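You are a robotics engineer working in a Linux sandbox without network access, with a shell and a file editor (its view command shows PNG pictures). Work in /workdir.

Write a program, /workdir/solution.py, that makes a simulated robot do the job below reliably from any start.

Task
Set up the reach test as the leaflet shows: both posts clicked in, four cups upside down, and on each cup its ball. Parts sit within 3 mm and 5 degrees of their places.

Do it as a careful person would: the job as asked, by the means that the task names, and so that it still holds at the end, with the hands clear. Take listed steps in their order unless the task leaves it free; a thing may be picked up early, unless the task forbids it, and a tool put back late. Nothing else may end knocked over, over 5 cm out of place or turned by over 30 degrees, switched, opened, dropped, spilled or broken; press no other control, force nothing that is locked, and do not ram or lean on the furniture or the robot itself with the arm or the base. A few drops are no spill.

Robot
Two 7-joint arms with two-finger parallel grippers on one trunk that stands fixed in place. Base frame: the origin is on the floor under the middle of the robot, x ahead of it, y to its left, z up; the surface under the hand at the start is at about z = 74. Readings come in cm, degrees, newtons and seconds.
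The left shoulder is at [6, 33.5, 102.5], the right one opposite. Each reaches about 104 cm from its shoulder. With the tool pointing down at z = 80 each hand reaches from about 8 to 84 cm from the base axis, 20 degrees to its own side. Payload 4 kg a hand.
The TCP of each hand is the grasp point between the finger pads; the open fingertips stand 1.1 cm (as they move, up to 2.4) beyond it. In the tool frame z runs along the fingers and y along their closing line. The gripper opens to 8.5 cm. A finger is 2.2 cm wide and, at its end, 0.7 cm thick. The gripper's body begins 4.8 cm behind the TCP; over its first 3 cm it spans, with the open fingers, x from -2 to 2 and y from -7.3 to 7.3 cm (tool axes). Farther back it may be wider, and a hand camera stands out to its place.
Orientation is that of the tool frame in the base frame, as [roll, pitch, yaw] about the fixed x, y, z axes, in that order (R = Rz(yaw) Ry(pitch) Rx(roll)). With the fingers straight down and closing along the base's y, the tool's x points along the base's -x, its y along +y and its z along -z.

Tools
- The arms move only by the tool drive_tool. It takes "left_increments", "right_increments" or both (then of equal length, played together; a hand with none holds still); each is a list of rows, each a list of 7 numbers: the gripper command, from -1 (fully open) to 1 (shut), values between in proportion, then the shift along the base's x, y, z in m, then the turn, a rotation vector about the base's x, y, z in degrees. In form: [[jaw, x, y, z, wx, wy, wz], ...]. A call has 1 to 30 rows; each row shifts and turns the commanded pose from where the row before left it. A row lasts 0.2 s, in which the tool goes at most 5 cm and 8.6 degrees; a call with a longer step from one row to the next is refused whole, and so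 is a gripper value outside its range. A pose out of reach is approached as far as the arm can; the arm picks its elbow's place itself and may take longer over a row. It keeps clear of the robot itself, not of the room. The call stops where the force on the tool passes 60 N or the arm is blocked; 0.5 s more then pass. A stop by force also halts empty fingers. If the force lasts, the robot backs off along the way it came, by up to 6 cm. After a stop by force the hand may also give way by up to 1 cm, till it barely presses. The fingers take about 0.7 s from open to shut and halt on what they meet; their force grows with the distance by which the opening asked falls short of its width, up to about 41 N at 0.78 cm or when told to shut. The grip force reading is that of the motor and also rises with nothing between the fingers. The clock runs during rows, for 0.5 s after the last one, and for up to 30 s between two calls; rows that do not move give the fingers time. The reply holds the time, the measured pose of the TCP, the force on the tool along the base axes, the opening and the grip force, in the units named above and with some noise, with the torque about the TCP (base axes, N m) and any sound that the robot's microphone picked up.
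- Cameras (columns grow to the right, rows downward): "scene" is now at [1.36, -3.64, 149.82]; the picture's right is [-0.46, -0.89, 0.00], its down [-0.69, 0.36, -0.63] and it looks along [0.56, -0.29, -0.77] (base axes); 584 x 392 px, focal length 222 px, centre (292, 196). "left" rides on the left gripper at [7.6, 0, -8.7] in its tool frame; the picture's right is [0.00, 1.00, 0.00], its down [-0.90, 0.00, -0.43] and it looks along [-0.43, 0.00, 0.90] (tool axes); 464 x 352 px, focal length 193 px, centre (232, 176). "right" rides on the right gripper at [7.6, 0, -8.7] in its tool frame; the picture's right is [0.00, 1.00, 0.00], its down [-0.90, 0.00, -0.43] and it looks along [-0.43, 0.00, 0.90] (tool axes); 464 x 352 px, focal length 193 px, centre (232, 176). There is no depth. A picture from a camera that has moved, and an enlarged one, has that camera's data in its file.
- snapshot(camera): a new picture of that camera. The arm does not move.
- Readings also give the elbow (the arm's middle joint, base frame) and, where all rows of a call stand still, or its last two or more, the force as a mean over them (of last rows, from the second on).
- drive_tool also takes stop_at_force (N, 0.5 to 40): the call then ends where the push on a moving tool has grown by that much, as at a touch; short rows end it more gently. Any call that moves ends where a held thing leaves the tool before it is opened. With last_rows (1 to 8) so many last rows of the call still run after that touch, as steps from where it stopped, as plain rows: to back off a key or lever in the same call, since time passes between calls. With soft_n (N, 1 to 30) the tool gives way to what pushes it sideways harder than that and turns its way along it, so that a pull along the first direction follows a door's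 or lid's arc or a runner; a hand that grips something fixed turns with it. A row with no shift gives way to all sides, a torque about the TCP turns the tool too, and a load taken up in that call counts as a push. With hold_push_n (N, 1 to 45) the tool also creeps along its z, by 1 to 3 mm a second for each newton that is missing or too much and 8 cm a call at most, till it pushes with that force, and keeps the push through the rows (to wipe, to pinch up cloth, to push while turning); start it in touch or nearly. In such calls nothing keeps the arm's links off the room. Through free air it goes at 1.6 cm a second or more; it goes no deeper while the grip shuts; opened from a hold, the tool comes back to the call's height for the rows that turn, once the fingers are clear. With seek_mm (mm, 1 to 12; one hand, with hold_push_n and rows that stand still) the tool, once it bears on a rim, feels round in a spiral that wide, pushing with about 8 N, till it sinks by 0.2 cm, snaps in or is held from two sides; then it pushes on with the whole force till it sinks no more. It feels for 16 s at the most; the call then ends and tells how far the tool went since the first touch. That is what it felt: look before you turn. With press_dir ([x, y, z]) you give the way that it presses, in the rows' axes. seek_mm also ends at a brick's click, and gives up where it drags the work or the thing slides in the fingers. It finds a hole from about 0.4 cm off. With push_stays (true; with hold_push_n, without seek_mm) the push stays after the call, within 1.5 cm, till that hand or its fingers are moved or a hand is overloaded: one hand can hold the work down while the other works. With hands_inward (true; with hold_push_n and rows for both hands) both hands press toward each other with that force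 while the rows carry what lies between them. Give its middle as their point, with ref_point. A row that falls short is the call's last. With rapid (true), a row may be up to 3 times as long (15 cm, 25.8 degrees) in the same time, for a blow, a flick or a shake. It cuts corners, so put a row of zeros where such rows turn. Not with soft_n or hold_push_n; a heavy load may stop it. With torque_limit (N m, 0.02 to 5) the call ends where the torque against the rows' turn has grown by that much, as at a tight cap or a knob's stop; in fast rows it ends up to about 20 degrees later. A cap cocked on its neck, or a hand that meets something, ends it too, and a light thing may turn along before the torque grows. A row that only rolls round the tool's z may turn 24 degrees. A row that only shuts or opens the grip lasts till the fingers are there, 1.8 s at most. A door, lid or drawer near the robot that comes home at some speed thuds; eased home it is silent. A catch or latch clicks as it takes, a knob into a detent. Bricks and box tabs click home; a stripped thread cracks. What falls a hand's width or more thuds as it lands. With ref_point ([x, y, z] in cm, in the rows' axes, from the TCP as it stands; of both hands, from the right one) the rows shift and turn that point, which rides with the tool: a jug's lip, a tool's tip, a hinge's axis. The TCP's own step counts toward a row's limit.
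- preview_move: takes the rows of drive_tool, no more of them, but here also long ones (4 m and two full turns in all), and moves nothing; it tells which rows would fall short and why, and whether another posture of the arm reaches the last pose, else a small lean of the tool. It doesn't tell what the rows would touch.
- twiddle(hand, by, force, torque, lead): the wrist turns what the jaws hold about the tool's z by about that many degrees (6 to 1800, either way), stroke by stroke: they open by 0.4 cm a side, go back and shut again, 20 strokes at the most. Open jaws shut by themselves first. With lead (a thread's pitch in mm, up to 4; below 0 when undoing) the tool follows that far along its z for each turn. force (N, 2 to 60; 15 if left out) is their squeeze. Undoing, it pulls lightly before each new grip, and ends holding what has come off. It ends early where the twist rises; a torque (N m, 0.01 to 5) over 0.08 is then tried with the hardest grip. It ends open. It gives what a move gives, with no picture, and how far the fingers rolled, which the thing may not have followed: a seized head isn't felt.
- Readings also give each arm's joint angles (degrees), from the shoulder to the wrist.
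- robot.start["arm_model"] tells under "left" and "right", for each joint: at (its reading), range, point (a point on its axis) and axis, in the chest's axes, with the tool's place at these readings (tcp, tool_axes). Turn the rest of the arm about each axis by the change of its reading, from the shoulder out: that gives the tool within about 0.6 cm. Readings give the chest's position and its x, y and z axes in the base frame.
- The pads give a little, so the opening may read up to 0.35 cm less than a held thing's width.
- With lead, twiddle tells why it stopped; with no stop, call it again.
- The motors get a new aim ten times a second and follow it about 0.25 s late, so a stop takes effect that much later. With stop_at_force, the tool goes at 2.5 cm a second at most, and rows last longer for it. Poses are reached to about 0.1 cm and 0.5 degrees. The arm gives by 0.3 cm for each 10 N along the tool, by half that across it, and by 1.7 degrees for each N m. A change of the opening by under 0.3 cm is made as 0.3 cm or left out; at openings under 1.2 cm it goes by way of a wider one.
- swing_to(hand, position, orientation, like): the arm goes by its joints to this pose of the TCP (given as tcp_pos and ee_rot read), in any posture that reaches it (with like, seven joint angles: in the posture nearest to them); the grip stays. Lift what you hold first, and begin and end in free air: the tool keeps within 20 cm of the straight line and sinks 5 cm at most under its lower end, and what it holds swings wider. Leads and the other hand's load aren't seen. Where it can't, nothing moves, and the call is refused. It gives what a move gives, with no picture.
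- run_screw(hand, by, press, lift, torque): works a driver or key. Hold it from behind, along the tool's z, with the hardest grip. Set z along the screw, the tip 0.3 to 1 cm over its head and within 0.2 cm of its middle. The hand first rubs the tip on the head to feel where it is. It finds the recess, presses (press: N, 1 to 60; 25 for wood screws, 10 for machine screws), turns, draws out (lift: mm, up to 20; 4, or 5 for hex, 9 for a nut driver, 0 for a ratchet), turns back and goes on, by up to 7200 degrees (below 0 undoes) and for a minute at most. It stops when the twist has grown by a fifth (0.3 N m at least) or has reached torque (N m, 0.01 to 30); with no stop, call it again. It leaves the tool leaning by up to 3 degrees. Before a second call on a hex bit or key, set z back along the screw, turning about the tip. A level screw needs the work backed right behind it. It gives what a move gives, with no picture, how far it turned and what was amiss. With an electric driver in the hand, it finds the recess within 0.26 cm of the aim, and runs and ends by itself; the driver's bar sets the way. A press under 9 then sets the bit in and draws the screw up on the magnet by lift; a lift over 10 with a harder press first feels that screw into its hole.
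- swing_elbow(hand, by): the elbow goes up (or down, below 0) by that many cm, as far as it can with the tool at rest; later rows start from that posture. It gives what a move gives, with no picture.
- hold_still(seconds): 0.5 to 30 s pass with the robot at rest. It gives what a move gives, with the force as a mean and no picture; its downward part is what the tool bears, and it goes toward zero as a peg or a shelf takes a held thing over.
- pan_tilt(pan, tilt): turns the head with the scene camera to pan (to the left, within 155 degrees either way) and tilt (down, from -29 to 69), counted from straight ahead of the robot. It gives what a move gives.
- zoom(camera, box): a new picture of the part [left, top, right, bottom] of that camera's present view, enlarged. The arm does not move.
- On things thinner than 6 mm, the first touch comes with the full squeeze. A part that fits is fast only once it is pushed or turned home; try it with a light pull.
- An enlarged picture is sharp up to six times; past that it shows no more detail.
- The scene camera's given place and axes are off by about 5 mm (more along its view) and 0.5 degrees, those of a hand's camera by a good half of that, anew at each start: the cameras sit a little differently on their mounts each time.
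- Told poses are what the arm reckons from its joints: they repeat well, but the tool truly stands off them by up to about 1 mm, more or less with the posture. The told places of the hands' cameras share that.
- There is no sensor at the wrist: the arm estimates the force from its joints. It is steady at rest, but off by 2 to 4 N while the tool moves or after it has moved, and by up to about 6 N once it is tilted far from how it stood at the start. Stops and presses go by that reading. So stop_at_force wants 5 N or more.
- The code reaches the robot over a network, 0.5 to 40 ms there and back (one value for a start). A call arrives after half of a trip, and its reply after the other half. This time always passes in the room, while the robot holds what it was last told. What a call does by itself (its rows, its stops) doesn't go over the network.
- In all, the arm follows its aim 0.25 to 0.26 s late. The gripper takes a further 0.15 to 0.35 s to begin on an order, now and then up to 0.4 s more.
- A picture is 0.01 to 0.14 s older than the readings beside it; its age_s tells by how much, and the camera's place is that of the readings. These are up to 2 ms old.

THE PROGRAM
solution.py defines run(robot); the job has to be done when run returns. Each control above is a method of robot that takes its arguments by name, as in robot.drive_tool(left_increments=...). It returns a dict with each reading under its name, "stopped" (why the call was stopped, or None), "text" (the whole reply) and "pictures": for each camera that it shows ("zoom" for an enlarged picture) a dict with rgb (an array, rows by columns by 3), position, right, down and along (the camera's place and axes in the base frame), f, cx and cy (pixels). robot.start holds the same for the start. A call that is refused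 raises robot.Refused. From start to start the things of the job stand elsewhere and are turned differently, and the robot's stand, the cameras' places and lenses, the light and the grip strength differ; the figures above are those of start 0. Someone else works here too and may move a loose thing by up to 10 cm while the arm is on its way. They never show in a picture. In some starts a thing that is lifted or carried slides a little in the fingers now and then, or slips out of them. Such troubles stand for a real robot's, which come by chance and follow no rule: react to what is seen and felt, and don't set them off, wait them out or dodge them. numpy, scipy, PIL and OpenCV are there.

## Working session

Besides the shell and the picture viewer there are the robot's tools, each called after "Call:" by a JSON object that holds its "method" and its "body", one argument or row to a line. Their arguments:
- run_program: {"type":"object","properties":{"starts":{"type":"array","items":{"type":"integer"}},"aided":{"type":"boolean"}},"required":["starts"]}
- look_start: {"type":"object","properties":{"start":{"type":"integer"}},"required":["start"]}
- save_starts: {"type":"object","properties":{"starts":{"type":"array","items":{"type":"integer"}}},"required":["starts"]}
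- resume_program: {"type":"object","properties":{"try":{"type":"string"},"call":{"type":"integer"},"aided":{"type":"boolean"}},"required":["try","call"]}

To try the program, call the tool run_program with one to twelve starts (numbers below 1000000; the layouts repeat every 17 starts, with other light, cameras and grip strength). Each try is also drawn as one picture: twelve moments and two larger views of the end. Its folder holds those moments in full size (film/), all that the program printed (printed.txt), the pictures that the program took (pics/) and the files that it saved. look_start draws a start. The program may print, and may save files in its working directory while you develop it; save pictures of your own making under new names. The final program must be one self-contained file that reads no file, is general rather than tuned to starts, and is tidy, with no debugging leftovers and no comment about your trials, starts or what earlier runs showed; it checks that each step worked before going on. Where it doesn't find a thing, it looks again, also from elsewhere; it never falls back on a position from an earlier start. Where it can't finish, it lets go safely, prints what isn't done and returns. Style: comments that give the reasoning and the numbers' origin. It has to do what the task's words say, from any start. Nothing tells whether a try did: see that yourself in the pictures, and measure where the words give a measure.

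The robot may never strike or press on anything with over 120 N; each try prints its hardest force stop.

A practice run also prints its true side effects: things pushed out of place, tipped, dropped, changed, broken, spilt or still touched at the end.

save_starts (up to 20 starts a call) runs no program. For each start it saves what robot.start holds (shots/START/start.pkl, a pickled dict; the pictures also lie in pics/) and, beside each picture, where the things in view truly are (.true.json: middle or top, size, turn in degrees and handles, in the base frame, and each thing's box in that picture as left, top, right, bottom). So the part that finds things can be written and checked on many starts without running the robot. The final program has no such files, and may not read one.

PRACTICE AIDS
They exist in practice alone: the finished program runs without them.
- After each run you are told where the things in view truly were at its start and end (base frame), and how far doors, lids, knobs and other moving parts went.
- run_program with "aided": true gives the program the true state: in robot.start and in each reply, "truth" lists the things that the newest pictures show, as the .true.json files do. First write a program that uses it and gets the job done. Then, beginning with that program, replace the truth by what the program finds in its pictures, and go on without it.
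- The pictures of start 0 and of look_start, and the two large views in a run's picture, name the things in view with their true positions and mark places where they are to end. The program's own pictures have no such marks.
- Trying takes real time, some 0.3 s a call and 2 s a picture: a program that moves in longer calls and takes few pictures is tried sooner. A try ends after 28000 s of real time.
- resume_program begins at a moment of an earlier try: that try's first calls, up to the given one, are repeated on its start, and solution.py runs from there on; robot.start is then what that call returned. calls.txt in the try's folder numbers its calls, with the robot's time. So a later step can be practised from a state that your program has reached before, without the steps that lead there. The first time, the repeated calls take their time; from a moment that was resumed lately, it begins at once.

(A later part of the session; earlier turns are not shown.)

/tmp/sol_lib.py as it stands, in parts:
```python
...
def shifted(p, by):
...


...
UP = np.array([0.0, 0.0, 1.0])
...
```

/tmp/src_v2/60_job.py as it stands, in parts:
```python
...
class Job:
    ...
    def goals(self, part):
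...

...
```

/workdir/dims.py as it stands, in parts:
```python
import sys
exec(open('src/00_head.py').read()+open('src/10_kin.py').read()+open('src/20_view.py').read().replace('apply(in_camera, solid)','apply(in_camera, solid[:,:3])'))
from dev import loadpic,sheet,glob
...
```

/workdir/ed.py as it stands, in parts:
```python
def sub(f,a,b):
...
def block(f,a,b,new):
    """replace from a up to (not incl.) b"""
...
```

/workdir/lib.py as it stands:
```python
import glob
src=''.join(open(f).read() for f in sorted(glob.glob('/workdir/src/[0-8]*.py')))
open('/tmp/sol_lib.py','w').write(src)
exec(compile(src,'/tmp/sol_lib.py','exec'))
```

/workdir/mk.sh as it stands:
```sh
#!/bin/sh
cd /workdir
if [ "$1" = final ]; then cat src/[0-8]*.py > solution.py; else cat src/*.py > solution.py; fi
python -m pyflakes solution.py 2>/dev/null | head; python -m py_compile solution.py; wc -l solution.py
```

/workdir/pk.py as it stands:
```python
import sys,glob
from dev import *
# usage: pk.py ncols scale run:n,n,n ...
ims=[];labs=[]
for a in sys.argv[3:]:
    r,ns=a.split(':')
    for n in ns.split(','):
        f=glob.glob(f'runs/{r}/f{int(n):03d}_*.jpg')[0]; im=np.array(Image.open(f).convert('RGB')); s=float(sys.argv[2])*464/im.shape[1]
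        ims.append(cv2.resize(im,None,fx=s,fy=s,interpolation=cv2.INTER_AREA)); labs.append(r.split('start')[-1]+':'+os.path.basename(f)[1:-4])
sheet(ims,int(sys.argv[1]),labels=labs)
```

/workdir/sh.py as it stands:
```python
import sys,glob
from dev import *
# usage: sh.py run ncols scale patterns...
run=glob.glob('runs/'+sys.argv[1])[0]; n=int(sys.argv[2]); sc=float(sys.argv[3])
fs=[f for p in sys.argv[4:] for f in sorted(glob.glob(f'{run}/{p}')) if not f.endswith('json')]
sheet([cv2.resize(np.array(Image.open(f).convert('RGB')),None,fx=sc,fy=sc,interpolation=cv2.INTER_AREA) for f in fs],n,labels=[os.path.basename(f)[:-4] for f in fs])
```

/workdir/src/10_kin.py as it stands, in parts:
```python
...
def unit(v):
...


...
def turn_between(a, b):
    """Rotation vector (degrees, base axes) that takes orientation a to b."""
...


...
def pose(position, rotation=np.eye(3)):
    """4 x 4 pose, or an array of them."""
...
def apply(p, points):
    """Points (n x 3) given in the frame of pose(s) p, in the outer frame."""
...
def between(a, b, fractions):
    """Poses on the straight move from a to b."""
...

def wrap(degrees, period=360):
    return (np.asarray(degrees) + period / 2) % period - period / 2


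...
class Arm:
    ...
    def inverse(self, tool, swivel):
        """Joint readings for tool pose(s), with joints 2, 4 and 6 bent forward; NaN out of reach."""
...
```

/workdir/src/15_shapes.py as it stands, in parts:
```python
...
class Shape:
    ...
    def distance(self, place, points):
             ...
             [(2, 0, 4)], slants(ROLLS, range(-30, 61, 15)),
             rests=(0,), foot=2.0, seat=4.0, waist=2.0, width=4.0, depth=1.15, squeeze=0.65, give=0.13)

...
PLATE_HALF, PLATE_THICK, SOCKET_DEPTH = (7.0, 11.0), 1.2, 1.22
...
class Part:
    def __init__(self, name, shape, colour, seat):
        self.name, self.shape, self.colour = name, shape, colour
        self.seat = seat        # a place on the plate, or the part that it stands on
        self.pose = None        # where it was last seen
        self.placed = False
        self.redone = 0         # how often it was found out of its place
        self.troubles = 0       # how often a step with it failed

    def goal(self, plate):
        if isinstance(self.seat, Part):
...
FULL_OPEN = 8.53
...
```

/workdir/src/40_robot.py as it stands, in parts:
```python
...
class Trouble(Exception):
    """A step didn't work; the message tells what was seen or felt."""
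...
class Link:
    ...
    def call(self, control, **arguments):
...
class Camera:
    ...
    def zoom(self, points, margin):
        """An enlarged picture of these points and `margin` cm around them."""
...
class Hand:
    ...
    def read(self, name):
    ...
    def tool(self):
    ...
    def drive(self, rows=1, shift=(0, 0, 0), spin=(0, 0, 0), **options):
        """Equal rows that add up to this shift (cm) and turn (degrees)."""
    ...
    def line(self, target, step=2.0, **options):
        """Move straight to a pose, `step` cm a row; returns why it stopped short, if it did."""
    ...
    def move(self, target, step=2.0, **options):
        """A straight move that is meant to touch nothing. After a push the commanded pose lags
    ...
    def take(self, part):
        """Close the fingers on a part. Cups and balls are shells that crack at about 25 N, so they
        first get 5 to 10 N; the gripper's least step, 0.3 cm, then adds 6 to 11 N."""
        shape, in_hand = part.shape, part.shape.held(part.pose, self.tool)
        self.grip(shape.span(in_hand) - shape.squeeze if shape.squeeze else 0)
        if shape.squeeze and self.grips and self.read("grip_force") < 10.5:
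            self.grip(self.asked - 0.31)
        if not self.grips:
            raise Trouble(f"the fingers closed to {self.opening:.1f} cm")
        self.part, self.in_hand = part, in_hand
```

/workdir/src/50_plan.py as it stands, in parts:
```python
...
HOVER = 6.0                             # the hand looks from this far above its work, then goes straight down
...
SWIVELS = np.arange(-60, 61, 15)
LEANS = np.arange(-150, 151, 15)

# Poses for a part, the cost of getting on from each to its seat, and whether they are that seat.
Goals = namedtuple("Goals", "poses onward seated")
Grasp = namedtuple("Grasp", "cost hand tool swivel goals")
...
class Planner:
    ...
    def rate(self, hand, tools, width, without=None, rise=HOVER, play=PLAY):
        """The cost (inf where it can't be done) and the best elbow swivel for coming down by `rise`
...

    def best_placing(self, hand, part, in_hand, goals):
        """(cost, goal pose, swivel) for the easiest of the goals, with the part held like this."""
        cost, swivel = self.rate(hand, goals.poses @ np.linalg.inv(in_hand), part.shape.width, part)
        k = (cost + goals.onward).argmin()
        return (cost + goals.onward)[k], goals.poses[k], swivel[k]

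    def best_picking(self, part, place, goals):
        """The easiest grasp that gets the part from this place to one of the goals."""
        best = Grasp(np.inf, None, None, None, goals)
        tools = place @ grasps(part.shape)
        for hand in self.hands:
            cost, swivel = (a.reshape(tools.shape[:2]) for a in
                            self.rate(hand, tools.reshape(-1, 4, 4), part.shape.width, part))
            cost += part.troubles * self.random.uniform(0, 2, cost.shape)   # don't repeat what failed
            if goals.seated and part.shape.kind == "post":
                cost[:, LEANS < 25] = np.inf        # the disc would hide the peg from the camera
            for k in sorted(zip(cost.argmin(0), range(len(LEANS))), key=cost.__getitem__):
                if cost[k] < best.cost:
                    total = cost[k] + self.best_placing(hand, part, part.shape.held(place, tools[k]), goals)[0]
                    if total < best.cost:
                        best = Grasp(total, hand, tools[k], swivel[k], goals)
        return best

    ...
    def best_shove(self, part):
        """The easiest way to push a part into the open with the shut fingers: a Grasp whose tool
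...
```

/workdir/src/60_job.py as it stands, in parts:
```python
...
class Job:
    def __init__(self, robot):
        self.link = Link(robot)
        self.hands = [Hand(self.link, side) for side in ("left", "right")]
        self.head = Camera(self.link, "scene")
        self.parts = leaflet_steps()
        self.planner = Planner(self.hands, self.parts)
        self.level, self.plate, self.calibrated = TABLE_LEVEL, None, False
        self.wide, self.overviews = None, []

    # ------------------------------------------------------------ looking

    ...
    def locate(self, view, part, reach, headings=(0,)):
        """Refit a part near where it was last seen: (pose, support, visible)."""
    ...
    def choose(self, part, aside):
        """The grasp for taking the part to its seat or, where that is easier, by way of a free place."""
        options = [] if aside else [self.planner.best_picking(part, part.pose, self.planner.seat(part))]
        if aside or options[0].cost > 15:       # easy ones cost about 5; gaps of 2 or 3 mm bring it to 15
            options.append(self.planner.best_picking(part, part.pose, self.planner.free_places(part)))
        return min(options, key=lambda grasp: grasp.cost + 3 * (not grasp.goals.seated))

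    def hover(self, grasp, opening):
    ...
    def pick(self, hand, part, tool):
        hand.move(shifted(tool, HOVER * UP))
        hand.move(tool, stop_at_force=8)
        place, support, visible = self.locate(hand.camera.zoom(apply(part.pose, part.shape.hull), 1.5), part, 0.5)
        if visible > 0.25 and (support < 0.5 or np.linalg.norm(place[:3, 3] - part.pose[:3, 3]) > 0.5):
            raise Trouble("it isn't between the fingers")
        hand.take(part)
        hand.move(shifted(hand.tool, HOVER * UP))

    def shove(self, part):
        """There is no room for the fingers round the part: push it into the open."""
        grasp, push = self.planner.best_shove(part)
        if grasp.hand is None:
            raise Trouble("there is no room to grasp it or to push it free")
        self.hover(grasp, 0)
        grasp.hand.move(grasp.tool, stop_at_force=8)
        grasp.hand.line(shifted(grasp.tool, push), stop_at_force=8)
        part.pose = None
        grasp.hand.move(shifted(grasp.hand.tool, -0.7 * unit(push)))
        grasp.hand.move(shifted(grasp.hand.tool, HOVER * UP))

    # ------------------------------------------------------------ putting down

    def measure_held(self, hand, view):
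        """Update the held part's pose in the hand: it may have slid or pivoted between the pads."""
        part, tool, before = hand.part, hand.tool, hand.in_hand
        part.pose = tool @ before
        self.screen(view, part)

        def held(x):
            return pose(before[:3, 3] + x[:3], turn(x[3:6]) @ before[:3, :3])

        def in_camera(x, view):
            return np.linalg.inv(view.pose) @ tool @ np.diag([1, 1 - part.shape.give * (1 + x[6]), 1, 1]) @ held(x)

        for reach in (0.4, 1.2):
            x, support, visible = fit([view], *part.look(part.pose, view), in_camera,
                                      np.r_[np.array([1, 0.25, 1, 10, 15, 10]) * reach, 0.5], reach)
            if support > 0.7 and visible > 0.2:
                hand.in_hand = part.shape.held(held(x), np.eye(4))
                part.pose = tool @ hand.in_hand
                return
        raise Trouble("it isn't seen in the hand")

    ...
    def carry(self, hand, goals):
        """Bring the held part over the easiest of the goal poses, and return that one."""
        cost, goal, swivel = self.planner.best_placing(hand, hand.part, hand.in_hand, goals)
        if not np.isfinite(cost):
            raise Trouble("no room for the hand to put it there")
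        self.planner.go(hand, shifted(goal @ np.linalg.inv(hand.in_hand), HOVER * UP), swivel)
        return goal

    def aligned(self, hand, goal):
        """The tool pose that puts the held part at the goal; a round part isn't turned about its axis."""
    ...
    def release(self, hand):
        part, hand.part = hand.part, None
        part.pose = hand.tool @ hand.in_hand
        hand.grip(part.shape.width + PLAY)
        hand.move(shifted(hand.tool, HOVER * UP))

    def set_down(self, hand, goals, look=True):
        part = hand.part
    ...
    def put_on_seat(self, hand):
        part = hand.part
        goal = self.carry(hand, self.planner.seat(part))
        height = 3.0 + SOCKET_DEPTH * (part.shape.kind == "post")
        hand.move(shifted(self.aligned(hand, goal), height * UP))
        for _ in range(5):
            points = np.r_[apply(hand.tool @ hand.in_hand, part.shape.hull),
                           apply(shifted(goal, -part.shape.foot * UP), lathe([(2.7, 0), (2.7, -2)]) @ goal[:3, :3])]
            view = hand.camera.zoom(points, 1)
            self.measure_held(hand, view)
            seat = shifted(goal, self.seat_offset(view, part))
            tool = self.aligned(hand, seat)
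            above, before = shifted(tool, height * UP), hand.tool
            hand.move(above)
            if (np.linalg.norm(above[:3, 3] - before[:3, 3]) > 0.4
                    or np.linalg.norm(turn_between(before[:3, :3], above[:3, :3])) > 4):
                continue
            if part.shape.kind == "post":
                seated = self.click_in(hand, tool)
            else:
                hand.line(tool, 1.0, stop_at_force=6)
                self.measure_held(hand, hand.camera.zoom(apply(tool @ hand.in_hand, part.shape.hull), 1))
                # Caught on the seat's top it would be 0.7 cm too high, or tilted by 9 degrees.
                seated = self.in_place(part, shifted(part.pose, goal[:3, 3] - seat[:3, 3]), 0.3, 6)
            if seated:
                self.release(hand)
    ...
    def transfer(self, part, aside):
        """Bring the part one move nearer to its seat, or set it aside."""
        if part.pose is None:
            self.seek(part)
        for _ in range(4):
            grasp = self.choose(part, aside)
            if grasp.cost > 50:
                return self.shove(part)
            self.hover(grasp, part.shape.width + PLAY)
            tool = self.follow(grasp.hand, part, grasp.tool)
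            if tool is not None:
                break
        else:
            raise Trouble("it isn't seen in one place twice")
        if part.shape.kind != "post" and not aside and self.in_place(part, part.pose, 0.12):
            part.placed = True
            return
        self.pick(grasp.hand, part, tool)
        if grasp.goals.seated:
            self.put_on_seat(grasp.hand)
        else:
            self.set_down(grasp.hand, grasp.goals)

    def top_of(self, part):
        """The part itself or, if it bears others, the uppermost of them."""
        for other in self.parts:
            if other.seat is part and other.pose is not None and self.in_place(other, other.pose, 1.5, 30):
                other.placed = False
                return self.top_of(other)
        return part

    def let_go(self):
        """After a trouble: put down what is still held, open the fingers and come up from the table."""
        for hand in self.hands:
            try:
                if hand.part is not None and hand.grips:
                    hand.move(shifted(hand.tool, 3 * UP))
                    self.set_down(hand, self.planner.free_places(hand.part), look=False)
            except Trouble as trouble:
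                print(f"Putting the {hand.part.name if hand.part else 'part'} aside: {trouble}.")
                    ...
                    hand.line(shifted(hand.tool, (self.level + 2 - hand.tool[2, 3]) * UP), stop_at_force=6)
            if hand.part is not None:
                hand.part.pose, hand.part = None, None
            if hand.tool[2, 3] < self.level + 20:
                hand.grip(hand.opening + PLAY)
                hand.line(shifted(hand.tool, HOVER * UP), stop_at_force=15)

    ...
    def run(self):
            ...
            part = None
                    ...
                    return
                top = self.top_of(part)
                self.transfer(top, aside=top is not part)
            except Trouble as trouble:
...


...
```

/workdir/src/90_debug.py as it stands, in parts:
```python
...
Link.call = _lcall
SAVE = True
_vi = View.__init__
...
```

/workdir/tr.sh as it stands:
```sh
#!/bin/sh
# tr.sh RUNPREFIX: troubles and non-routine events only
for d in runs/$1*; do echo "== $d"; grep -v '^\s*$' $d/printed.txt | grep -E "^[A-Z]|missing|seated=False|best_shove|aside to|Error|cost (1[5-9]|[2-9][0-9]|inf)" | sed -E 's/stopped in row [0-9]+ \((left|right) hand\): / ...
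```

```bash
cd /workdir; grep -v '^\s*$' runs/042_start201/printed.txt | cut -c1-170; python sh.py 042_start201 5 0.5 'pics/*zoom*.png'
```

```text
start 389.8 [ 35.44 -25.3   76.97] [-0.5  2.6 -0.9] 5.75 0.1 (array([0.13, 0.11, 1.05]), [35.3, -25.7, 76.0]) 
g 391.9 [ 35.47 -25.3   77.  ] [-1.5  2.8  0.1] 3.23 27.9 (array([0.13, 0.01, 1.19]), [35.2, -25.7, 75.9]) 
h 392.9 [ 35.49 -25.29  77.01] [-1.8  3.   0.3] 3.56 8.3 (array([0.22, 0.08, 1.27]), [35.3, -25.7, 75.8]) 
h 394.4 [ 35.47 -25.3   77.  ] [-1.8  2.9  0.2] 3.49 5.4 (array([0.18, 0.01, 1.28]), [35.2, -25.7, 75.8]) 
o 395.5 [ 35.47 -25.3   77.  ] [-1.9  2.9  0.2] 5.6 0.1 (array([0.13, 0.01, 1.19]), [35.2, -25.7, 75.9]) 
g 396.6 [ 35.47 -25.3   77.  ] [-1.9  2.9  0.3] 3.51 4.4 (array([0.13, 0.01, 1.19]), [35.2, -25.7, 75.9]) 
h 397.6 [ 35.47 -25.3   77.  ] [-1.8  2.8  0.2] 3.51 4.7 (array([0.13, 0.01, 1.19]), [35.2, -25.7, 75.9]) 
h 399.1 [ 35.47 -25.3   77.  ] [-1.9  2.9  0.2] 3.51 4.5 (array([0.13, 0.01, 1.19]), [35.2, -25.7, 75.9]) 
o 400.2 [ 35.47 -25.3   77.  ] [-1.7  2.8  0.2] 5.64 0.1 (array([0.13, 0.01, 1.19]), [35.2, -25.7, 75.9]) 
g 401.4 [ 35.47 -25.3   77.  ] [-1.8  2.9  0.2] 3.51 4.2 (array([0.13, 0.01, 1.19]), [35.2, -25.7, 75.9]) 
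h 402.4 [ 35.47 -25.3   77.  ] [-1.7  2.9  0.3] 3.51 4.3 (array([0.13, 0.01, 1.19]), [35.2, -25.7, 75.9]) 
h 403.9 [ 35.47 -25.31  77.  ] [-1.7  2.8  0.2] 3.51 4.4 (array([0.14, 0.  , 1.19]), [35.2, -25.7, 75.9]) 
o 405.0 [ 35.47 -25.3   77.  ] [-1.7  2.8  0.2] 5.64 0.1 (array([0.13, 0.01, 1.19]), [35.2, -25.7, 75.9]) 
[215 405s] placed 6
```

```bash
cd /workdir; cat > resume.txt <<'EOF'
041_start201/state202.pkl
h=job.hands[1]; R=job.link.robot; h.asked=5.6
def rows(ws):
    h.asked=ws[-1]
    return job.link.call('drive_tool',right_increments=[[1-2*w/FULL_OPEN,0,0,0,0,0,0] for w in ws])
y=h.tool[:3,1]; T=h.tool
for name,ws in (('staged',[4.5,4.1,3.72,3.35]),('direct',[3.35]),('two',[4.1,3.35])):
    out=[]
    for k in range(8):
        t=job.link.readings['time_s']; r=rows(ws); out.append(f"{h.opening:.2f}/{h.read('grip_force'):.0f}{'L' if r['stopped'] else ''}")
        dt=job.link.readings['time_s']-t
        rows([5.6]); h.move(shifted(T,y*(0.2 if k%2 else -0.1)))
    print(name,f'{dt:.1f}s',*out)
EOF
sed -i 's/if r.get(.stopped.) or extra or/if (r.get("stopped") or extra) and not QUIET or/; s/^SAVE = True/SAVE = True; QUIET = False/' src/90_debug.py; ./mk.sh
```

```text
1653 solution.py
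```

Call:
{"method": "resume_program", "body": {
  "try": "041_start201",
  "call": 209
}}

```text
start 201: the program ran to its end; ended at 480 s after 73 calls; force stops 0; side effects: none; picture: runs/043_start201/film.png
truly, at the start (base frame, cm): target cup middle [47.3, 6.3, 76.2], turned 110.0 degrees; target ball middle [60.1, -39.5, 76.0], turned 120.0 degrees; target cup middle [60.7, 15.2, 76.2], turned 92.0 degrees; target ball middle [35.3, -25.7, 76.0], turned 111.0 degrees; target cup middle [63.4, 4.8, 76.2], turned 84.0 degrees; target ball middle [72.1, -43.3, 76.0], turned -92.0 degrees; target cup middle [38.1, 9.9, 76.2], turned 66.0 degrees; target ball middle [70.6, -14.8, 76.0], turned 47.0 degrees; short post middle [70.9, -5.2, 76.6], turned -175.0 degrees; tall post middle [44.5, -2.3, 75.9], turned 166.0 degrees; gripper finger middle [49.1, 28.9, 75.8], turned -90.0 degrees; gripper finger middle [53.9, 28.9, 75.8], turned -90.0 degrees; finger stand middle [51.5, 29.5, 74.7], turned -90.0 degrees; joint pin middle [49.0, 38.5, 74.8], turned -90.0 degrees; gripper palm middle [68.5, 27.6, 76.3], turned -90.0 degrees; ball holder middle [59.0, -30.5, 74.5], turned -90.0 degrees
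truly, at the end (base frame, cm): target cup middle [52.7, -3.1, 77.4], turned 104.0 degrees; target ball middle [60.1, -39.5, 76.0], turned 120.0 degrees; target cup middle [59.4, -8.5, 81.8], turned 114.0 degrees; target ball middle [34.7, -26.2, 76.0], turned 114.0 degrees; target cup middle [52.9, -13.6, 77.4], turned 166.0 degrees; target ball middle [72.1, -43.3, 76.0], turned -92.0 degrees; short post middle [59.4, -8.4, 77.8], turned 90.0 degrees; ball holder middle [59.0, -30.5, 74.5], turned -90.0 degrees; gripper finger middle [53.9, 28.9, 75.8], turned -90.0 degrees; gripper finger middle [49.1, 28.9, 75.8], turned -90.0 degrees; joint pin middle [49.0, 38.5, 74.8], turned -90.0 degrees; finger stand middle [51.5, 29.5, 74.7], turned -90.0 degrees; joint pin middle [49.0, 43.5, 74.8], turned -90.0 degrees; upper arm link middle [70.0, 52.9, 81.2], turned -90.0 degrees; forearm link middle [68.5, 39.7, 76.4], turned -90.0 degrees; small servo middle [48.0, 48.5, 75.2], turned -90.0 degrees
ng left the tool; the commanded pose is now the measured one []
staged 1.5s 3.72/11L 3.49/17 3.64/2 3.68/6L 3.40/9 3.72/8L 3.77/8L 3.40/10
[243 443s]     drive_tool right z 76.95 F [-2.0, 3.1, 0.5] stopped: stopped in row 1 (right hand): the held thing left the tool; the commanded pose is now the measured one []
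direct 1.2s 3.36/25 3.51/5 3.56/5 3.32/30 3.23/28 3.77/9L 3.51/6 3.56/5
[252 453s]     drive_tool right z 76.97 F [-0.3, 2.4, 1.6] stopped: stopped in row 2 (right hand): the held thing left the tool; the commanded pose is now the measured one []
[261 464s]     drive_tool right z 77.0 F [-0.8, 2.3, 1.3] stopped: stopped in row 2 (right hand): the held thing left the tool; the commanded pose is now the measured one []
[267 472s]     drive_tool right z 76.94 F [-0.3, 3.0, 0.2] stopped: stopped in row 2 (right hand): the held thing left the tool; the commanded pose is now the measured one []
two 1.5s 3.68/11L 3.51/5 3.56/4 3.77/1L 3.56/5 3.68/7L 3.51/4 3.56/4
[275 480s] placed 6
```

```bash
cd /workdir; grep -h -E "grip 3.35|grip 3.04" runs/041_start20[0234]/printed.txt runs/040*/printed.txt | awk '{printf "%s>%s/%s  ", $4,$6,$8}'; echo; cat > resume.txt <<'EOF'
041_start201/state202.pkl
h=job.hands[1]; R=job.link.robot; h.asked=5.6
def rows(ws):
    h.asked=ws[-1]
    return job.link.robot.drive_tool(right_increments=[[1-2*w/FULL_OPEN,0,0,0,0,0,0] for w in ws])
y=h.tool[:3,1]; T=h.tool
for name,ws,up in (('3.05',[3.05],0),('3.2',[3.2],0),('3.35 up.3',[3.35],0.3),('3.35 up.55',[3.35],0.55),('3.35 wait',[3.35]*6,0)):
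    out=[]
    for k in range(6):
        h.move(shifted(T,up*UP+y*(0.15 if k%2 else -0.05)))
        r=rows(ws); out.append(f"{r['right_grip_width']:.2f}/{r['right_grip_force']:.0f}{'L' if r['stopped'] else ''}")
        job.link.readings.update(rows([5.6]))
    print(name,*out)
EOF
```

```text
3.35>3.6/4.2  3.04>3.45/11.3  3.35>3.6/4.9  3.04>3.45/11.0  3.35>3.65/4.3  3.04>3.45/10.5  3.35>3.55/5.2  3.04>3.45/10.5  3.35>3.53/6.2  3.04>3.41/12.1  3.35>3.56/5.6  3.04>3.41/12.3  3.35>3.6/4.9  3.04>3.44/12.0  3.35>3.56/5.4  3.04>3.41/12.6  3.35>3.56/5.3  3.04>3.44/10.3  3.35>3.56/5.3  3.04>3.44/10.6  3.35>3.56/5.1  3.04>3.44/10.0  3.35>3.61/5.8  3.04>3.44/10.2  3.35>3.56/5.2  3.04>3.44/10.1  3.35>3.56/5.4  3.04>3.4/12.9  3.35>3.59/4.7  3.04>3.4/12.7  3.35>3.59/5.2  3.04>3.4/12.2  3.35>3.59/5.1  3.04>3.4/12.4  3.35>3.6/4.3  3.04>3.46/9.3  3.35>3.6/5.2  3.04>3.43/10.8  3.35>3.6/4.9  3.04>3.46/9.2  3.35>3.6/4.6  3.04>3.46/9.1  
```

Call:
{"method": "resume_program", "body": {
  "try": "041_start201",
  "call": 209
}}

```text
start 201: the program ran to its end; ended at 498 s after 91 calls; force stops 0; side effects: none; picture: runs/044_start201/film.png
truly, at the start (base frame, cm): target cup middle [47.3, 6.3, 76.2], turned 110.0 degrees; target ball middle [60.1, -39.5, 76.0], turned 120.0 degrees; target cup middle [60.7, 15.2, 76.2], turned 92.0 degrees; target ball middle [35.3, -25.7, 76.0], turned 111.0 degrees; target cup middle [63.4, 4.8, 76.2], turned 84.0 degrees; target ball middle [72.1, -43.3, 76.0], turned -92.0 degrees; target cup middle [38.1, 9.9, 76.2], turned 66.0 degrees; target ball middle [70.6, -14.8, 76.0], turned 47.0 degrees; short post middle [70.9, -5.2, 76.6], turned -175.0 degrees; tall post middle [44.5, -2.3, 75.9], turned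 166.0 degrees; gripper finger middle [49.1, 28.9, 75.8], turned -90.0 degrees; gripper finger middle [53.9, 28.9, 75.8], turned -90.0 degrees; finger stand middle [51.5, 29.5, 74.7], turned -90.0 degrees; joint pin middle [49.0, 38.5, 74.8], turned -90.0 degrees; gripper palm middle [68.5, 27.6, 76.3], turned -90.0 degrees; ball holder middle [59.0, -30.5, 74.5], turned -90.0 degrees
truly, at the end (base frame, cm): target cup middle [52.7, -3.1, 77.4], turned 104.0 degrees; target ball middle [60.1, -39.5, 76.0], turned 120.0 degrees; target cup middle [59.4, -8.5, 81.8], turned 114.0 degrees; target ball middle [35.5, -25.6, 75.9], turned 116.0 degrees; target cup middle [52.9, -13.6, 77.4], turned 166.0 degrees; target ball middle [72.1, -43.3, 76.0], turned -92.0 degrees; short post middle [59.4, -8.4, 77.8], turned 90.0 degrees; ball holder middle [59.0, -30.5, 74.5], turned -90.0 degrees; gripper finger middle [53.9, 28.9, 75.8], turned -90.0 degrees; gripper finger middle [49.1, 28.9, 75.8], turned -90.0 degrees; joint pin middle [49.0, 38.5, 74.8], turned -90.0 degrees; finger stand middle [51.5, 29.5, 74.7], turned -90.0 degrees; joint pin middle [49.0, 43.5, 74.8], turned -90.0 degrees; upper arm link middle [70.0, 52.9, 81.2], turned -90.0 degrees; forearm link middle [68.5, 39.7, 76.4], turned -90.0 degrees; small servo middle [48.0, 48.5, 75.2], turned -90.0 degrees
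3.05 3.40/13 3.36/18 3.40/13 3.40/15 3.44/10 3.40/13
3.2 3.44/9 3.49/8 3.49/9 3.49/8 3.49/9 3.49/10
3.35 up.3 3.60/5 3.32/31 3.40/21 3.56/4 3.68/1L 3.56/4
3.35 up.55 3.40/23 3.68/3L 3.44/8 3.51/5 3.56/5 3.49/7
3.35 wait 3.77/9L 3.60/8L 3.51/5 3.51/4 3.77/2L 3.60/8L
[233 498s] placed 6
```

```bash
cd /workdir; grep -B7 -A8 "isn't seen in the hand" runs/041_start200/printed.txt | grep -v " way " | sed -E 's/ +/ /g; s/ \([0-9.]+\)$//' | cut -c1-150; grep -B4 "isn't between" runs/041_start203/printed.txt | sed -E 's/ +/ /g; s/ \([0-9.]+\)$//' | cut -c1-150; grep -h -E "grip 3\.[4-9]" runs/041_start20*/printed.txt | awk '{printf "%s>%s/%s  ", $4,$6,$8}'
```

```text
[136 258s] fit#26 measure_held yellow x=[ 0.03 -0. -0.04 -0.13 2.07 -0.06 -0.1 ] sup=0.98 vis=0.75
[136 258s] fit#27 seat_offset blue x=[-0.04 -0.09 -0.05] sup=0.97 vis=0.66
[140 261s] fit#28 measure_held yellow x=[ 0.03 0. -0.1 0.56 0.39 -0.29 -0.21] sup=1.00 vis=0.74
[140 261s] fit#29 seat_offset blue x=[-0.04 -0.07 -0.05] sup=0.98 vis=0.50
[142 263s] drive_tool right z 83.58 F [-0.8, -2.5, 1.6] stopped: None []
[143 263s] fit#30 measure_held yellow x=[0. 0. 0. 0. 0. 0. 0.] sup=0.00 vis=0.00
[143 263s] fit#31 measure_held yellow x=[0. 0. 0. 0. 0. 0. 0.] sup=0.00 vis=0.00
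Yellow cup: it isn't seen in the hand.
[146 276s] carry aside to [32. 6. 77.16] tilt 0 [32.73 4.76 84.03] roll 120 lean 48
[148 279s] drive_tool right z 78.07 F [-0.3, -3.1, 0.6] stopped: None []
[156 296s] fit#32 check_placed blue x=[ 0.01 -0. -0. -0.05 0.15 0.64] sup=1.00 vis=0.70
[156 296s] fit#33 check_placed blue x=[ 0. -0. -0.01 0.03 0.06 -0.01] sup=1.00 vis=0.71
[156 296s] choose yellow cup at [32.01 6.01 77.23] tilt 0 seated=True cost 3.7 left [32.45 6.45 78.32] roll -135 lean 30 sw 0
[105 200s] choose yellow cup at [75.16 -2.6 75.3 ] tilt 180 seated=False cost 19.7 right [73.92 -2.55 76.74] roll -2 lean 45 sw -15
[106 209s] way right [73.92 -2.55 82.74] roll -2 lean 45 sw -15 legs 2
[109 215s] fit#20 follow yellow+pale x=[ -0.18 0.07 0.03 -0.8 0.14 -11.5 ] sup=0.98 vis=1.00
[113 219s] fit#21 pick yellow x=[ 0.75 0.02 -0.28 0.64 -1.33 7.91] sup=0.87 vis=1.00
Yellow cup: it isn't between the fingers.
3.58>3.8/5.6  3.56>3.8/7.6  3.60>3.8/5.2  3.61>3.85/6.9  3.57>3.8/7.0  3.52>3.72/10.7  3.55>3.72/10.3  3.56>3.77/10.7  3.59>3.77/8.2  3.56>3.81/8.5  3.53>3.75/4.9  3.58>3.81/7.2  3.55>3.81/8.7  3.53>3.75/7.0  3.77>4.0/4.9  3.46>3.92/14.0  3.56>3.89/8.6  3.60>3.84/5.8  3.51>3.72/6.9  3.56>3.81/6.6  3.67>4.0/8.9  3.63>3.84/7.2  3.56>3.81/6.3  3.53>3.73/8.1  3.58>3.81/7.2  3.60>3.81/8.0  3.61>3.81/5.3  
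```

```bash
cd /workdir; python pk.py 3 0.8 041_start200:28,30,31 041_start203:20,21,19; grep -A10 "isn't between" runs/041_start203/printed.txt | grep -E "follow|pick" | cut -c1-150; cat runs/041_start200/pics/$(ls runs/041_start200/pics | grep json | sed -n 1p) | head -c 600
```

```text
[123 243s]   fit#24 follow yellow+pale x=[-0.25  0.06 -0.04 -0.69 -0.05 -5.44] sup=0.98 vis=1.00
[126 247s]   fit#25 pick yellow x=[ 0.37 -0.01 -0.13  0.75 -0.57  2.13] sup=0.79 vis=1.00
{"position": [35.73, 15.23, 114.11], "right": [-0.0026, 1.0, -0.0026], "down": [0.9026, 0.0035, 0.4304], "along": [0.4304, -0.0011, -0.9026], "f": 193.3, "cx": 232.0, "cy": 176.0, "age_s": 0.04}
```

View /workdir/v/a.png

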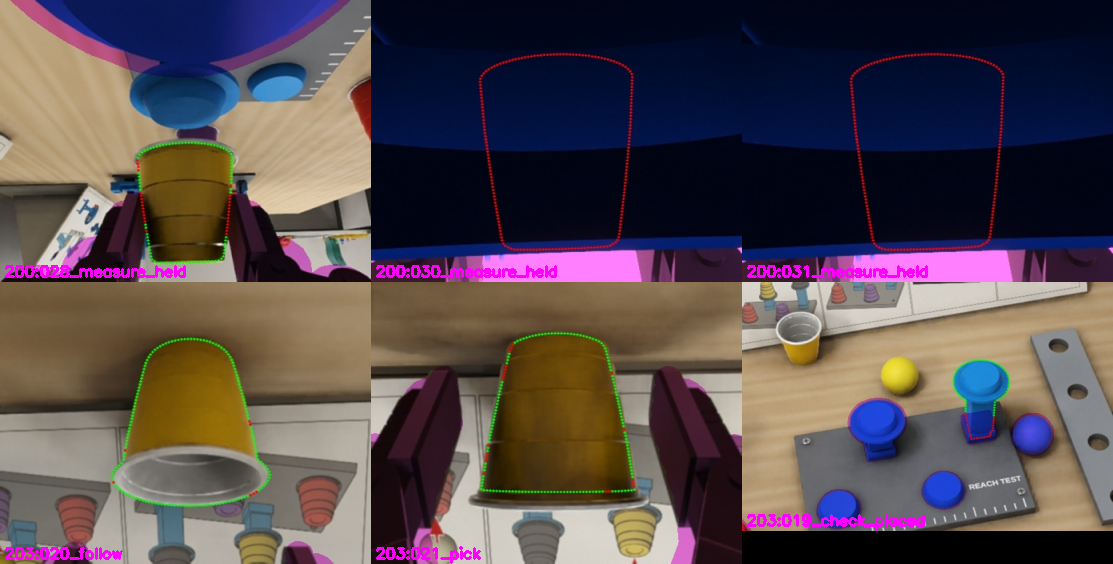

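```bash
cd /workdir; grep -B22 "isn't seen in the hand" runs/041_start200/printed.txt | grep -E "choose| way |fit#2[2-9]" | sed -E 's/ +/ /g; s/ \([0-9.]+\)$//' | cut -c1-150; cat t_state.py
```

```text
[114 223s] choose yellow cup at [75.49 8.73 77.16] tilt 0 seated=True cost 3.8 right [75.13 8.21 78.25] roll 56 lean 30 sw 0
[115 226s] way right [75.13 8.21 84.25] roll 56 lean 30 sw 0 legs 4
[126 249s] way right [ 64.56 -14.13 89.86] roll 90 lean 30 sw 0 legs 1
[129 253s] fit#22 seat_offset blue x=[-0.03 -0.1 -0.01] sup=1.00 vis=0.48
[131 254s] fit#23 measure_held yellow x=[ 0.07 -0.03 -0.15 -0.25 -0.56 -0.54 0.69] sup=0.89 vis=0.74
[131 254s] fit#24 seat_offset blue x=[-0.03 -0.09 -0.03] sup=1.00 vis=0.50
[134 257s] fit#25 measure_held yellow x=[-0.48 0.02 0.82 0.96 7.59 0.18 -0.35] sup=1.00 vis=0.67
[136 258s] fit#26 measure_held yellow x=[ 0.03 -0. -0.04 -0.13 2.07 -0.06 -0.1 ] sup=0.98 vis=0.75
[136 258s] fit#27 seat_offset blue x=[-0.04 -0.09 -0.05] sup=0.97 vis=0.66
[140 261s] fit#28 measure_held yellow x=[ 0.03 0. -0.1 0.56 0.39 -0.29 -0.21] sup=1.00 vis=0.74
[140 261s] fit#29 seat_offset blue x=[-0.04 -0.07 -0.05] sup=0.98 vis=0.50
import sys,time,types
from dev import *
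from lib import *
np.set_printoptions(precision=1,suppress=True,linewidth=200)
def tl(T): return f'{T[:3,3]} r{np.degrees(np.arctan2(-T[0, 1], T[1, 1])):.0f} l{lean_of(T):.0f}'
def mock(run,zoom,state=None):
    st=pickle.load(open(f'{run}/state{state}.pkl' if state else sorted(glob.glob(run+'/state*.pkl'),key=lambda f:int(f.split('state')[1][:-4]))[-1],'rb'))
    class R:
        class Refused(Exception): pass
        start=st['start']
        def snapshot(s,camera): return {'pictures':{'scene':loadpic(sorted(glob.glob(f'{run}/pics/*_scene.png'))[-1])}}
        def zoom(s,camera,box): return {'pictures':{'zoom':loadpic(f'{run}/pics/{zoom}_zoom.png')}}
        def swing_to(s,hand,position,orientation,like): return {hand+'_tcp_pos':position,hand+'_ee_rot':orientation,hand+'_joint angles':like,'stopped':None}
    j=Job(R()); j.plate,j.level,j.calibrated=st['plate'],st['level'],True
    for c,m in zip((j.head,j.hands[0].camera,j.hands[1].camera),st['mounts']): c.mount=m
    for p,(a,b) in zip(j.parts,st['parts']): p.pose,p.placed=a,b
    for h in j.hands:
        T=pose([52, 34 * h.outward, 114], about(2, 60 * h.outward) @ POINT_DOWN); h.swing(T,h.arm.inverse(T,0))
    j.check_placed=lambda:None
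    j.survey(); return j
def play(j):
  for p in j.parts:
    if p.placed: continue
    if p.pose is None: print('  ',p.name,'missing'); p.pose,p.placed=p.goal(j.plate),True; continue
    out=f'   {p.name}'
    for k in range(5):
        t=time.time(); g=j.choose(p,False)
        out+=f' | t{angle(p.pose[:3,2],UP):.0f} c{g.cost:.0f}'
        if g.cost>50:
            g,push=j.planner.best_shove(p); out+=f' shove c{g.cost:.0f}'
            if g.hand is None: break
            out+=f' {g.hand.side[0]} {tl(g.tool)} {push} {time.time()-t:.0f}s'; p.pose=shifted(p.pose,push); p.pose[2,3]+=j.planner.room.floor(p.pose[:3,3])-apply(p.pose,p.shape.hull)[:,2].min(); continue
        out+=f' {g.hand.side[0]} l{lean_of(g.tool):.0f}'
        if g.goals.seated: break
        ih=p.shape.held(p.pose,g.tool); goal=j.planner.best_placing(g.hand,p,ih,g.goals)[1]; tilt=angle(goal[:3,2],UP)
        out+=f' w{p.shape.span(ih) if p.shape.squeeze else 0:.2f} -> t{tilt:.0f} {tl(goal@np.linalg.inv(ih))} {time.time()-t:.0f}s'
        p.pose=p.shape.resting(goal[:3,3],j.level,heading_of(goal[:3,2]),0 if tilt<45 else p.shape.rests[1])
    print(out,flush=True); p.pose,p.placed=p.goal(j.plate),True
if __name__=='__main__':
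  for s,n in (('7','452'),('8','140'),('9','273'),('10','218')):
    print(s); play(mock(f'runs/025_start{s}',n))
```

```bash
cd /workdir; cp -r src /tmp/src_v3; python - <<'EOF'
from ed import *
sub('15_shapes.py',"squeeze=0.65, give=0.13","squeeze=0.9, give=0.14")
sub('15_shapes.py',"        self.troubles = 0       # how often a step with it failed\n","        self.troubles = 0       # how often a step with it failed\n        self.shoves = 0         # how often it was pushed\n")
sub('40_robot.py','''        first get 5 to 10 N; the gripper's least step, 0.3 cm, then adds 6 to 11 N."""''','''        first get 5 to 14 N; where that is little, the gripper's least step, 0.3 cm, adds 6 to 11 N."""''')
# planner: travel cost
sub('50_plan.py','''    def best_placing(self, hand, part, in_hand, goals):
        """(cost, goal pose, swivel) for the easiest of the goals, with the part held like this."""
        cost, swivel = self.rate(hand, goals.poses @ np.linalg.inv(in_hand), part.shape.width, part)
        k = (cost + goals.onward).argmin()
        return (cost + goals.onward)[k], goals.poses[k], swivel[k]
''','''    def best_placing(self, hand, joints, part, in_hand, goals):
        """(cost, goal pose, swivel) for the easiest of the goals, from these joint angles and with
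        the part held like this."""
        tools = goals.poses @ np.linalg.inv(in_hand)
        cost, swivel = self.rate(hand, tools, part.shape.width, part)
        cost += goals.onward + np.nan_to_num(np.abs(hand.arm.inverse(tools, swivel) - joints).max(1)) / 80
        return cost.min(), goals.poses[cost.argmin()], swivel[cost.argmin()]
''')
sub('50_plan.py','''                    total = cost[k] + self.best_placing(hand, part, part.shape.held(place, tools[k]), goals)[0]
''','''                    total = cost[k] + self.best_placing(hand, hand.arm.inverse(tools[k], swivel[k]), part,
                                                        part.shape.held(place, tools[k]), goals)[0]
''')
sub('50_plan.py','''LEANS = np.arange(-150, 151, 15)
''','''LEANS = np.arange(-150, 151, 15)
# Costs of picking and placing: about 6 with room to spare, 17 with gaps of 2 or 3 mm, 50 with 1.5 mm.
AWKWARD, HOPELESS = 17, 50
''')
sub('60_job.py',"        if aside or options[0].cost > 15:       # easy ones cost about 5; gaps of 2 or 3 mm bring it to 15","        if aside or options[0].cost > AWKWARD:")
sub('60_job.py',"self.planner.best_placing(hand, hand.part, hand.in_hand, goals)","self.planner.best_placing(hand, hand.joints, hand.part, hand.in_hand, goals)")
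sub('60_job.py','''        place, support, visible = self.locate(hand.camera.zoom(apply(part.pose, part.shape.hull), 1.5), part, 0.5)
        if visible > 0.25 and (support < 0.5 or np.linalg.norm(place[:3, 3] - part.pose[:3, 3]) > 0.5):
            raise Trouble("it isn't between the fingers")
        hand.take(part)
''','''        view = hand.camera.zoom(apply(part.pose, part.shape.hull), 1.5)
        place, support, visible = self.locate(view, part, 0.5)
        off = (place - part.pose)[:3, 3] @ view.pose[:3, :3] * [1, 1, 0.5]      # the range is seen half as well
        if visible > 0.25 and (support < 0.5 or np.linalg.norm(off) > 0.55):
            raise Trouble("it isn't between the fingers")
        hand.take(part)
        part.placed = False
''')
block('60_job.py','    def shove(self, part):','    # ------------------------------------------------------------ putting down','''    def shove(self, part, grasp, push):
        self.hover(grasp, 0)
        grasp.hand.move(grasp.tool, stop_at_force=8)
        part.pose, part.shoves = None, part.shoves + 1
        grasp.hand.line(shifted(grasp.tool, push), stop_at_force=8)
        grasp.hand.move(shifted(grasp.hand.tool, -0.7 * unit(push)))
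        grasp.hand.move(shifted(grasp.hand.tool, HOVER * UP))

    def make_room(self, part):
        """There is no room for the fingers round the part: push it into the open or, failing that,
        take away what is nearest to it, loose parts before placed ones."""
        def gap(other):
            return other.shape.distance(other.pose, apply(part.pose, part.shape.hull)).min()

        near = [other for other in self.parts if other.pose is not None and gap(other) < 6
                and not (other.placed and other.shape.kind == "post")]
        for other in sorted(near, key=lambda other: (other.placed, other.shoves > 1, other is not part, gap(other))):
            other = self.top_of(other)
            if other is not part and self.choose(other, aside=True).cost < HOPELESS:
                self.hemmed_in = part if other.placed else self.hemmed_in
                return self.transfer(other, aside=True)
            if not other.placed and other.shoves < 4:
                grasp, push = self.planner.best_shove(other)
                if grasp.hand is not None:
                    return self.shove(other, grasp, push)
        raise Trouble("there is no room to grasp it or to push it free")

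''')
sub('60_job.py','''            if grasp.cost > 50:
                return self.shove(part)''','''            if grasp.cost > HOPELESS:
                return self.make_room(part)''')
sub('60_job.py','''        self.pick(grasp.hand, part, tool)
''','''        self.pick(grasp.hand, part, tool)
        if part is self.hemmed_in:
            self.hemmed_in = None
''')
sub('60_job.py','''                other.placed = False
                return self.top_of(other)''','''                return self.top_of(other)''')
sub('60_job.py','''        self.wide, self.overviews = None, []
''','''        self.wide, self.overviews = None, []
        self.hemmed_in = None       # a part that must come out before those around it are put back
''')
sub('60_job.py','''                top = self.top_of(part)
''','''                top = self.top_of(self.hemmed_in or part)
''')
sub('60_job.py','''            try:
                if hand.part is not None and hand.grips:
                    hand.move(''','''            try:
                if hand.part is not None:
                    hand.drive(4)       # time for the fingers to shut if they are empty
                if hand.part is not None and hand.grips:
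                    hand.move(''')
sub('60_job.py','''            if support > 0.7 and visible > 0.2:
                hand.in_hand''','''            if visible < 0.2 and hand.grips:
                return      # something hides it, but it is felt; the head checks it afterwards
            if support > 0.7:
                hand.in_hand''')
sub('60_job.py','''        part = hand.part
        goal = self.carry(hand, self.planner.seat(part))
        height = 3.0 + SOCKET_DEPTH * (part.shape.kind == "post")
        hand.move(shifted(self.aligned(hand, goal), height * UP))
        for _ in range(5):
''','''        part, planned_for = hand.part, None
        height = 3.0 + SOCKET_DEPTH * (part.shape.kind == "post")
        for _ in range(7):
            if planned_for is None:
                goal, planned_for = self.carry(hand, self.planner.seat(part)), hand.in_hand
                hand.move(shifted(self.aligned(hand, goal), height * UP))
''')
sub('60_job.py','''            self.measure_held(hand, view)
            seat = shifted''','''            self.measure_held(hand, view)
            if differ(hand.in_hand, planned_for, 0.6, 8):       # it slid: the hand needs its room elsewhere
                planned_for = None
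                continue
            seat = shifted''')
sub('60_job.py','''            if (np.linalg.norm(above[:3, 3] - before[:3, 3]) > 0.4
                    or np.linalg.norm(turn_between(before[:3, :3], above[:3, :3])) > 4):
                continue
''','''            if differ(above, before, 0.4, 4):       # too long a correction to trust without a new look
                continue
''')
sub('10_kin.py','''def wrap(degrees''','''def differ(a, b, cm, degrees):
    """Whether two poses are farther apart than this."""
    return (np.linalg.norm(a[:3, 3] - b[:3, 3]) > cm
            or np.linalg.norm(turn_between(a[:3, :3], b[:3, :3])) > degrees)


def wrap(degrees''')
EOF
grep -n "def between" -A8 src/10_kin.py | head -3; grep -c "between(" src/*.py; ./mk.sh; sed -i 's/j.planner.best_placing(g.hand,p,ih/j.planner.best_placing(g.hand,g.hand.arm.inverse(g.tool,g.swivel),p,ih/' t_state.py; echo "041_start205/state75.pkl" > resume.txt; ls runs/041_start205/state*; cat ed.py
```

```text
51:def between(a, b, fractions):
52-    """Poses on the straight move from a to b."""
53-    f = np.asarray(fractions, float)[:, None]
src/00_head.py:0
src/10_kin.py:4
src/15_shapes.py:0
src/20_view.py:0
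src/30_room.py:0
src/35_find.py:0
src/40_robot.py:1
src/50_plan.py:0
src/60_job.py:1
src/90_debug.py:0
1692 solution.py
runs/041_start205/state28.pkl
runs/041_start205/state52.pkl
runs/041_start205/state6.pkl
runs/041_start205/state75.pkl
runs/041_start205/state76.pkl
runs/041_start205/state77.pkl
runs/041_start205/state78.pkl
runs/041_start205/state79.pkl
runs/041_start205/state80.pkl
runs/041_start205/state81.pkl
runs/041_start205/state82.pkl
runs/041_start205/state83.pkl
runs/041_start205/state84.pkl
runs/041_start205/state85.pkl
runs/041_start205/state86.pkl
def sub(f,a,b):
    f='/workdir/src/'+f; s=open(f).read(); assert s.count(a)==1,(f,a,s.count(a)); open(f,'w').write(s.replace(a,b))
def block(f,a,b,new):
    """replace from a up to (not incl.) b"""
    f='/workdir/src/'+f; s=open(f).read(); i=s.index(a); j=s.index(b,i+1) if b else len(s); open(f,'w').write(s[:i]+new+s[j:])
```

```bash
cd /workdir; python - <<'EOF'
from ed import *
block('10_kin.py','def between(a, b','def differ(','')
sub('60_job.py','''            if support > 0.7:
                hand.in_hand''','''            if support > 0.7 and visible > 0.2:
                hand.in_hand''')
EOF
./mk.sh
```

```text
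1685 solution.py
```

Call:
{"method": "resume_program", "body": {
  "try": "041_start205",
  "call": 75
}}

```text
start 205: the program ran to its end; ended at 710 s after 330 calls; force stops 0; side effects: none; picture: runs/045_start205/film.png
truly, at the start (base frame, cm): target cup middle [53.4, -0.3, 76.2], turned 87.0 degrees; target ball middle [46.9, -28.7, 76.0], turned -156.0 degrees; target cup middle [74.3, 4.6, 76.2], turned 65.0 degrees; target ball middle [46.4, -9.9, 76.0], turned -173.0 degrees; target cup middle [61.1, 4.5, 76.2], turned 90.0 degrees; target ball middle [70.8, -44.2, 76.0], turned 80.0 degrees; target cup middle [63.3, 14.6, 76.2], turned 112.0 degrees; target ball middle [36.6, -31.2, 76.0], turned 83.0 degrees; short post middle [73.9, -4.0, 76.6], turned -145.0 degrees; tall post middle [69.7, -27.5, 75.9], turned -145.0 degrees; gripper finger middle [54.1, 24.0, 75.8], turned -90.0 degrees; gripper finger middle [58.9, 24.0, 75.8], turned -90.0 degrees; finger stand middle [56.5, 24.5, 74.7], turned -90.0 degrees; joint pin middle [53.9, 33.5, 74.8], turned -90.0 degrees; joint pin middle [53.9, 38.5, 74.8], turned -90.0 degrees; small servo middle [53.0, 43.5, 75.2], turned -90.0 degrees
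truly, at the end (base frame, cm): target cup middle [57.8, -8.2, 77.4], turned 100.0 degrees; target ball middle [57.7, -8.2, 81.6], turned -141.0 degrees; target cup middle [64.4, -13.3, 81.8], turned 57.0 degrees; target ball middle [64.4, -13.4, 86.0], turned -170.0 degrees; target cup middle [57.9, -18.6, 77.4], turned 81.0 degrees; target ball middle [58.0, -18.6, 81.6], turned 74.0 degrees; target cup middle [64.3, -23.7, 85.2], turned 108.0 degrees; target ball middle [64.5, -23.8, 89.4], turned 22.0 degrees; short post middle [64.4, -13.4, 77.8], turned -179.0 degrees; tall post middle [64.4, -23.8, 79.5], turned -1.0 degrees; gripper finger middle [54.1, 24.0, 75.8], turned -90.0 degrees; joint pin middle [53.9, 33.5, 74.8], turned -90.0 degrees; joint pin middle [53.9, 38.5, 74.8], turned -90.0 degrees; gripper finger middle [58.9, 24.0, 75.8], turned -90.0 degrees; small servo middle [53.0, 43.5, 75.2], turned -90.0 degrees; finger stand middle [56.5, 24.5, 74.7], turned -90.0 degrees
s] grip 3.10 -> 3.45 F 11.6 (0.0)
[391 693s] way right [ 57.85 -18.46  88.87] roll -90 lean -0 sw 0 legs 3 (0.0)
[396 699s]   fit#109 measure_held yellow x=[ 0.07  0.03  0.09  0.03 -0.8   0.27 -0.03] sup=1.00 vis=0.69
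[396 699s]   fit#110 seat_offset purple x=[0.02 0.03 0.06] sup=0.94 vis=0.72
[398 702s]     drive_tool right z 83.07 F [-1.6, -0.6, -1.6] stopped: None []
[399 702s]   fit#111 measure_held yellow x=[-0.04 -0.01  0.05  0.51 -0.34  0.39 -0.04] sup=1.00 vis=0.72
[401 704s] way right [ 52.   -34.   114.15] roll -60 lean -0 sw 0 legs 2 (0.5)
[405 709s]   fit#112 check_placed yellow x=[ 0.12 -0.03  0.01 -0.02  0.    0.62] sup=1.00 vis=1.00
[405 709s]   fit#113 check_placed white x=[-0.02 -0.    0.02 -0.    0.    0.76] sup=1.00 vis=1.00
[405 709s]   fit#114 check_placed pink+red x=[-0.01  0.    0.01  0.01 -0.01  0.26] sup=1.00 vis=1.00
[405 709s]   fit#115 check_placed blue x=[-0.   -0.01 -0.   -0.01  0.01 -0.08] sup=1.00 vis=0.94
The reach test is set up.
[405 709s] placed 10
```

```bash
cd /workdir; ./tr.sh 045 40
```

```text
== runs/045_start205
[78 163s] choose tall post at [73.52 -8.81 76.81] tilt 77 seated=True cost inf (1.1)
[78 163s] best_shove cost inf (0.6)
[78 163s] choose short post at [73.94 -3.98 78.39] tilt 0 seated=False cost 9.2 left [73.83 -3.61 78.78] roll -72 lean 45 sw 0 (2.8)
[78 163s] choose short post at [73.94 -3.98 78.39] tilt 0 seated=False cost 9.2 left [73.83 -3.61 78.78] roll -72 lean 45 sw 0 (3.1)
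[91 199s] carry aside to [34. 6. 78.4] tilt 0 [34.4 6.13 84.85] roll -151 lean 44 (0.1)
The pink ball isn't seen in its place.
The white ball isn't seen in its place.
The reach test is set up.
```

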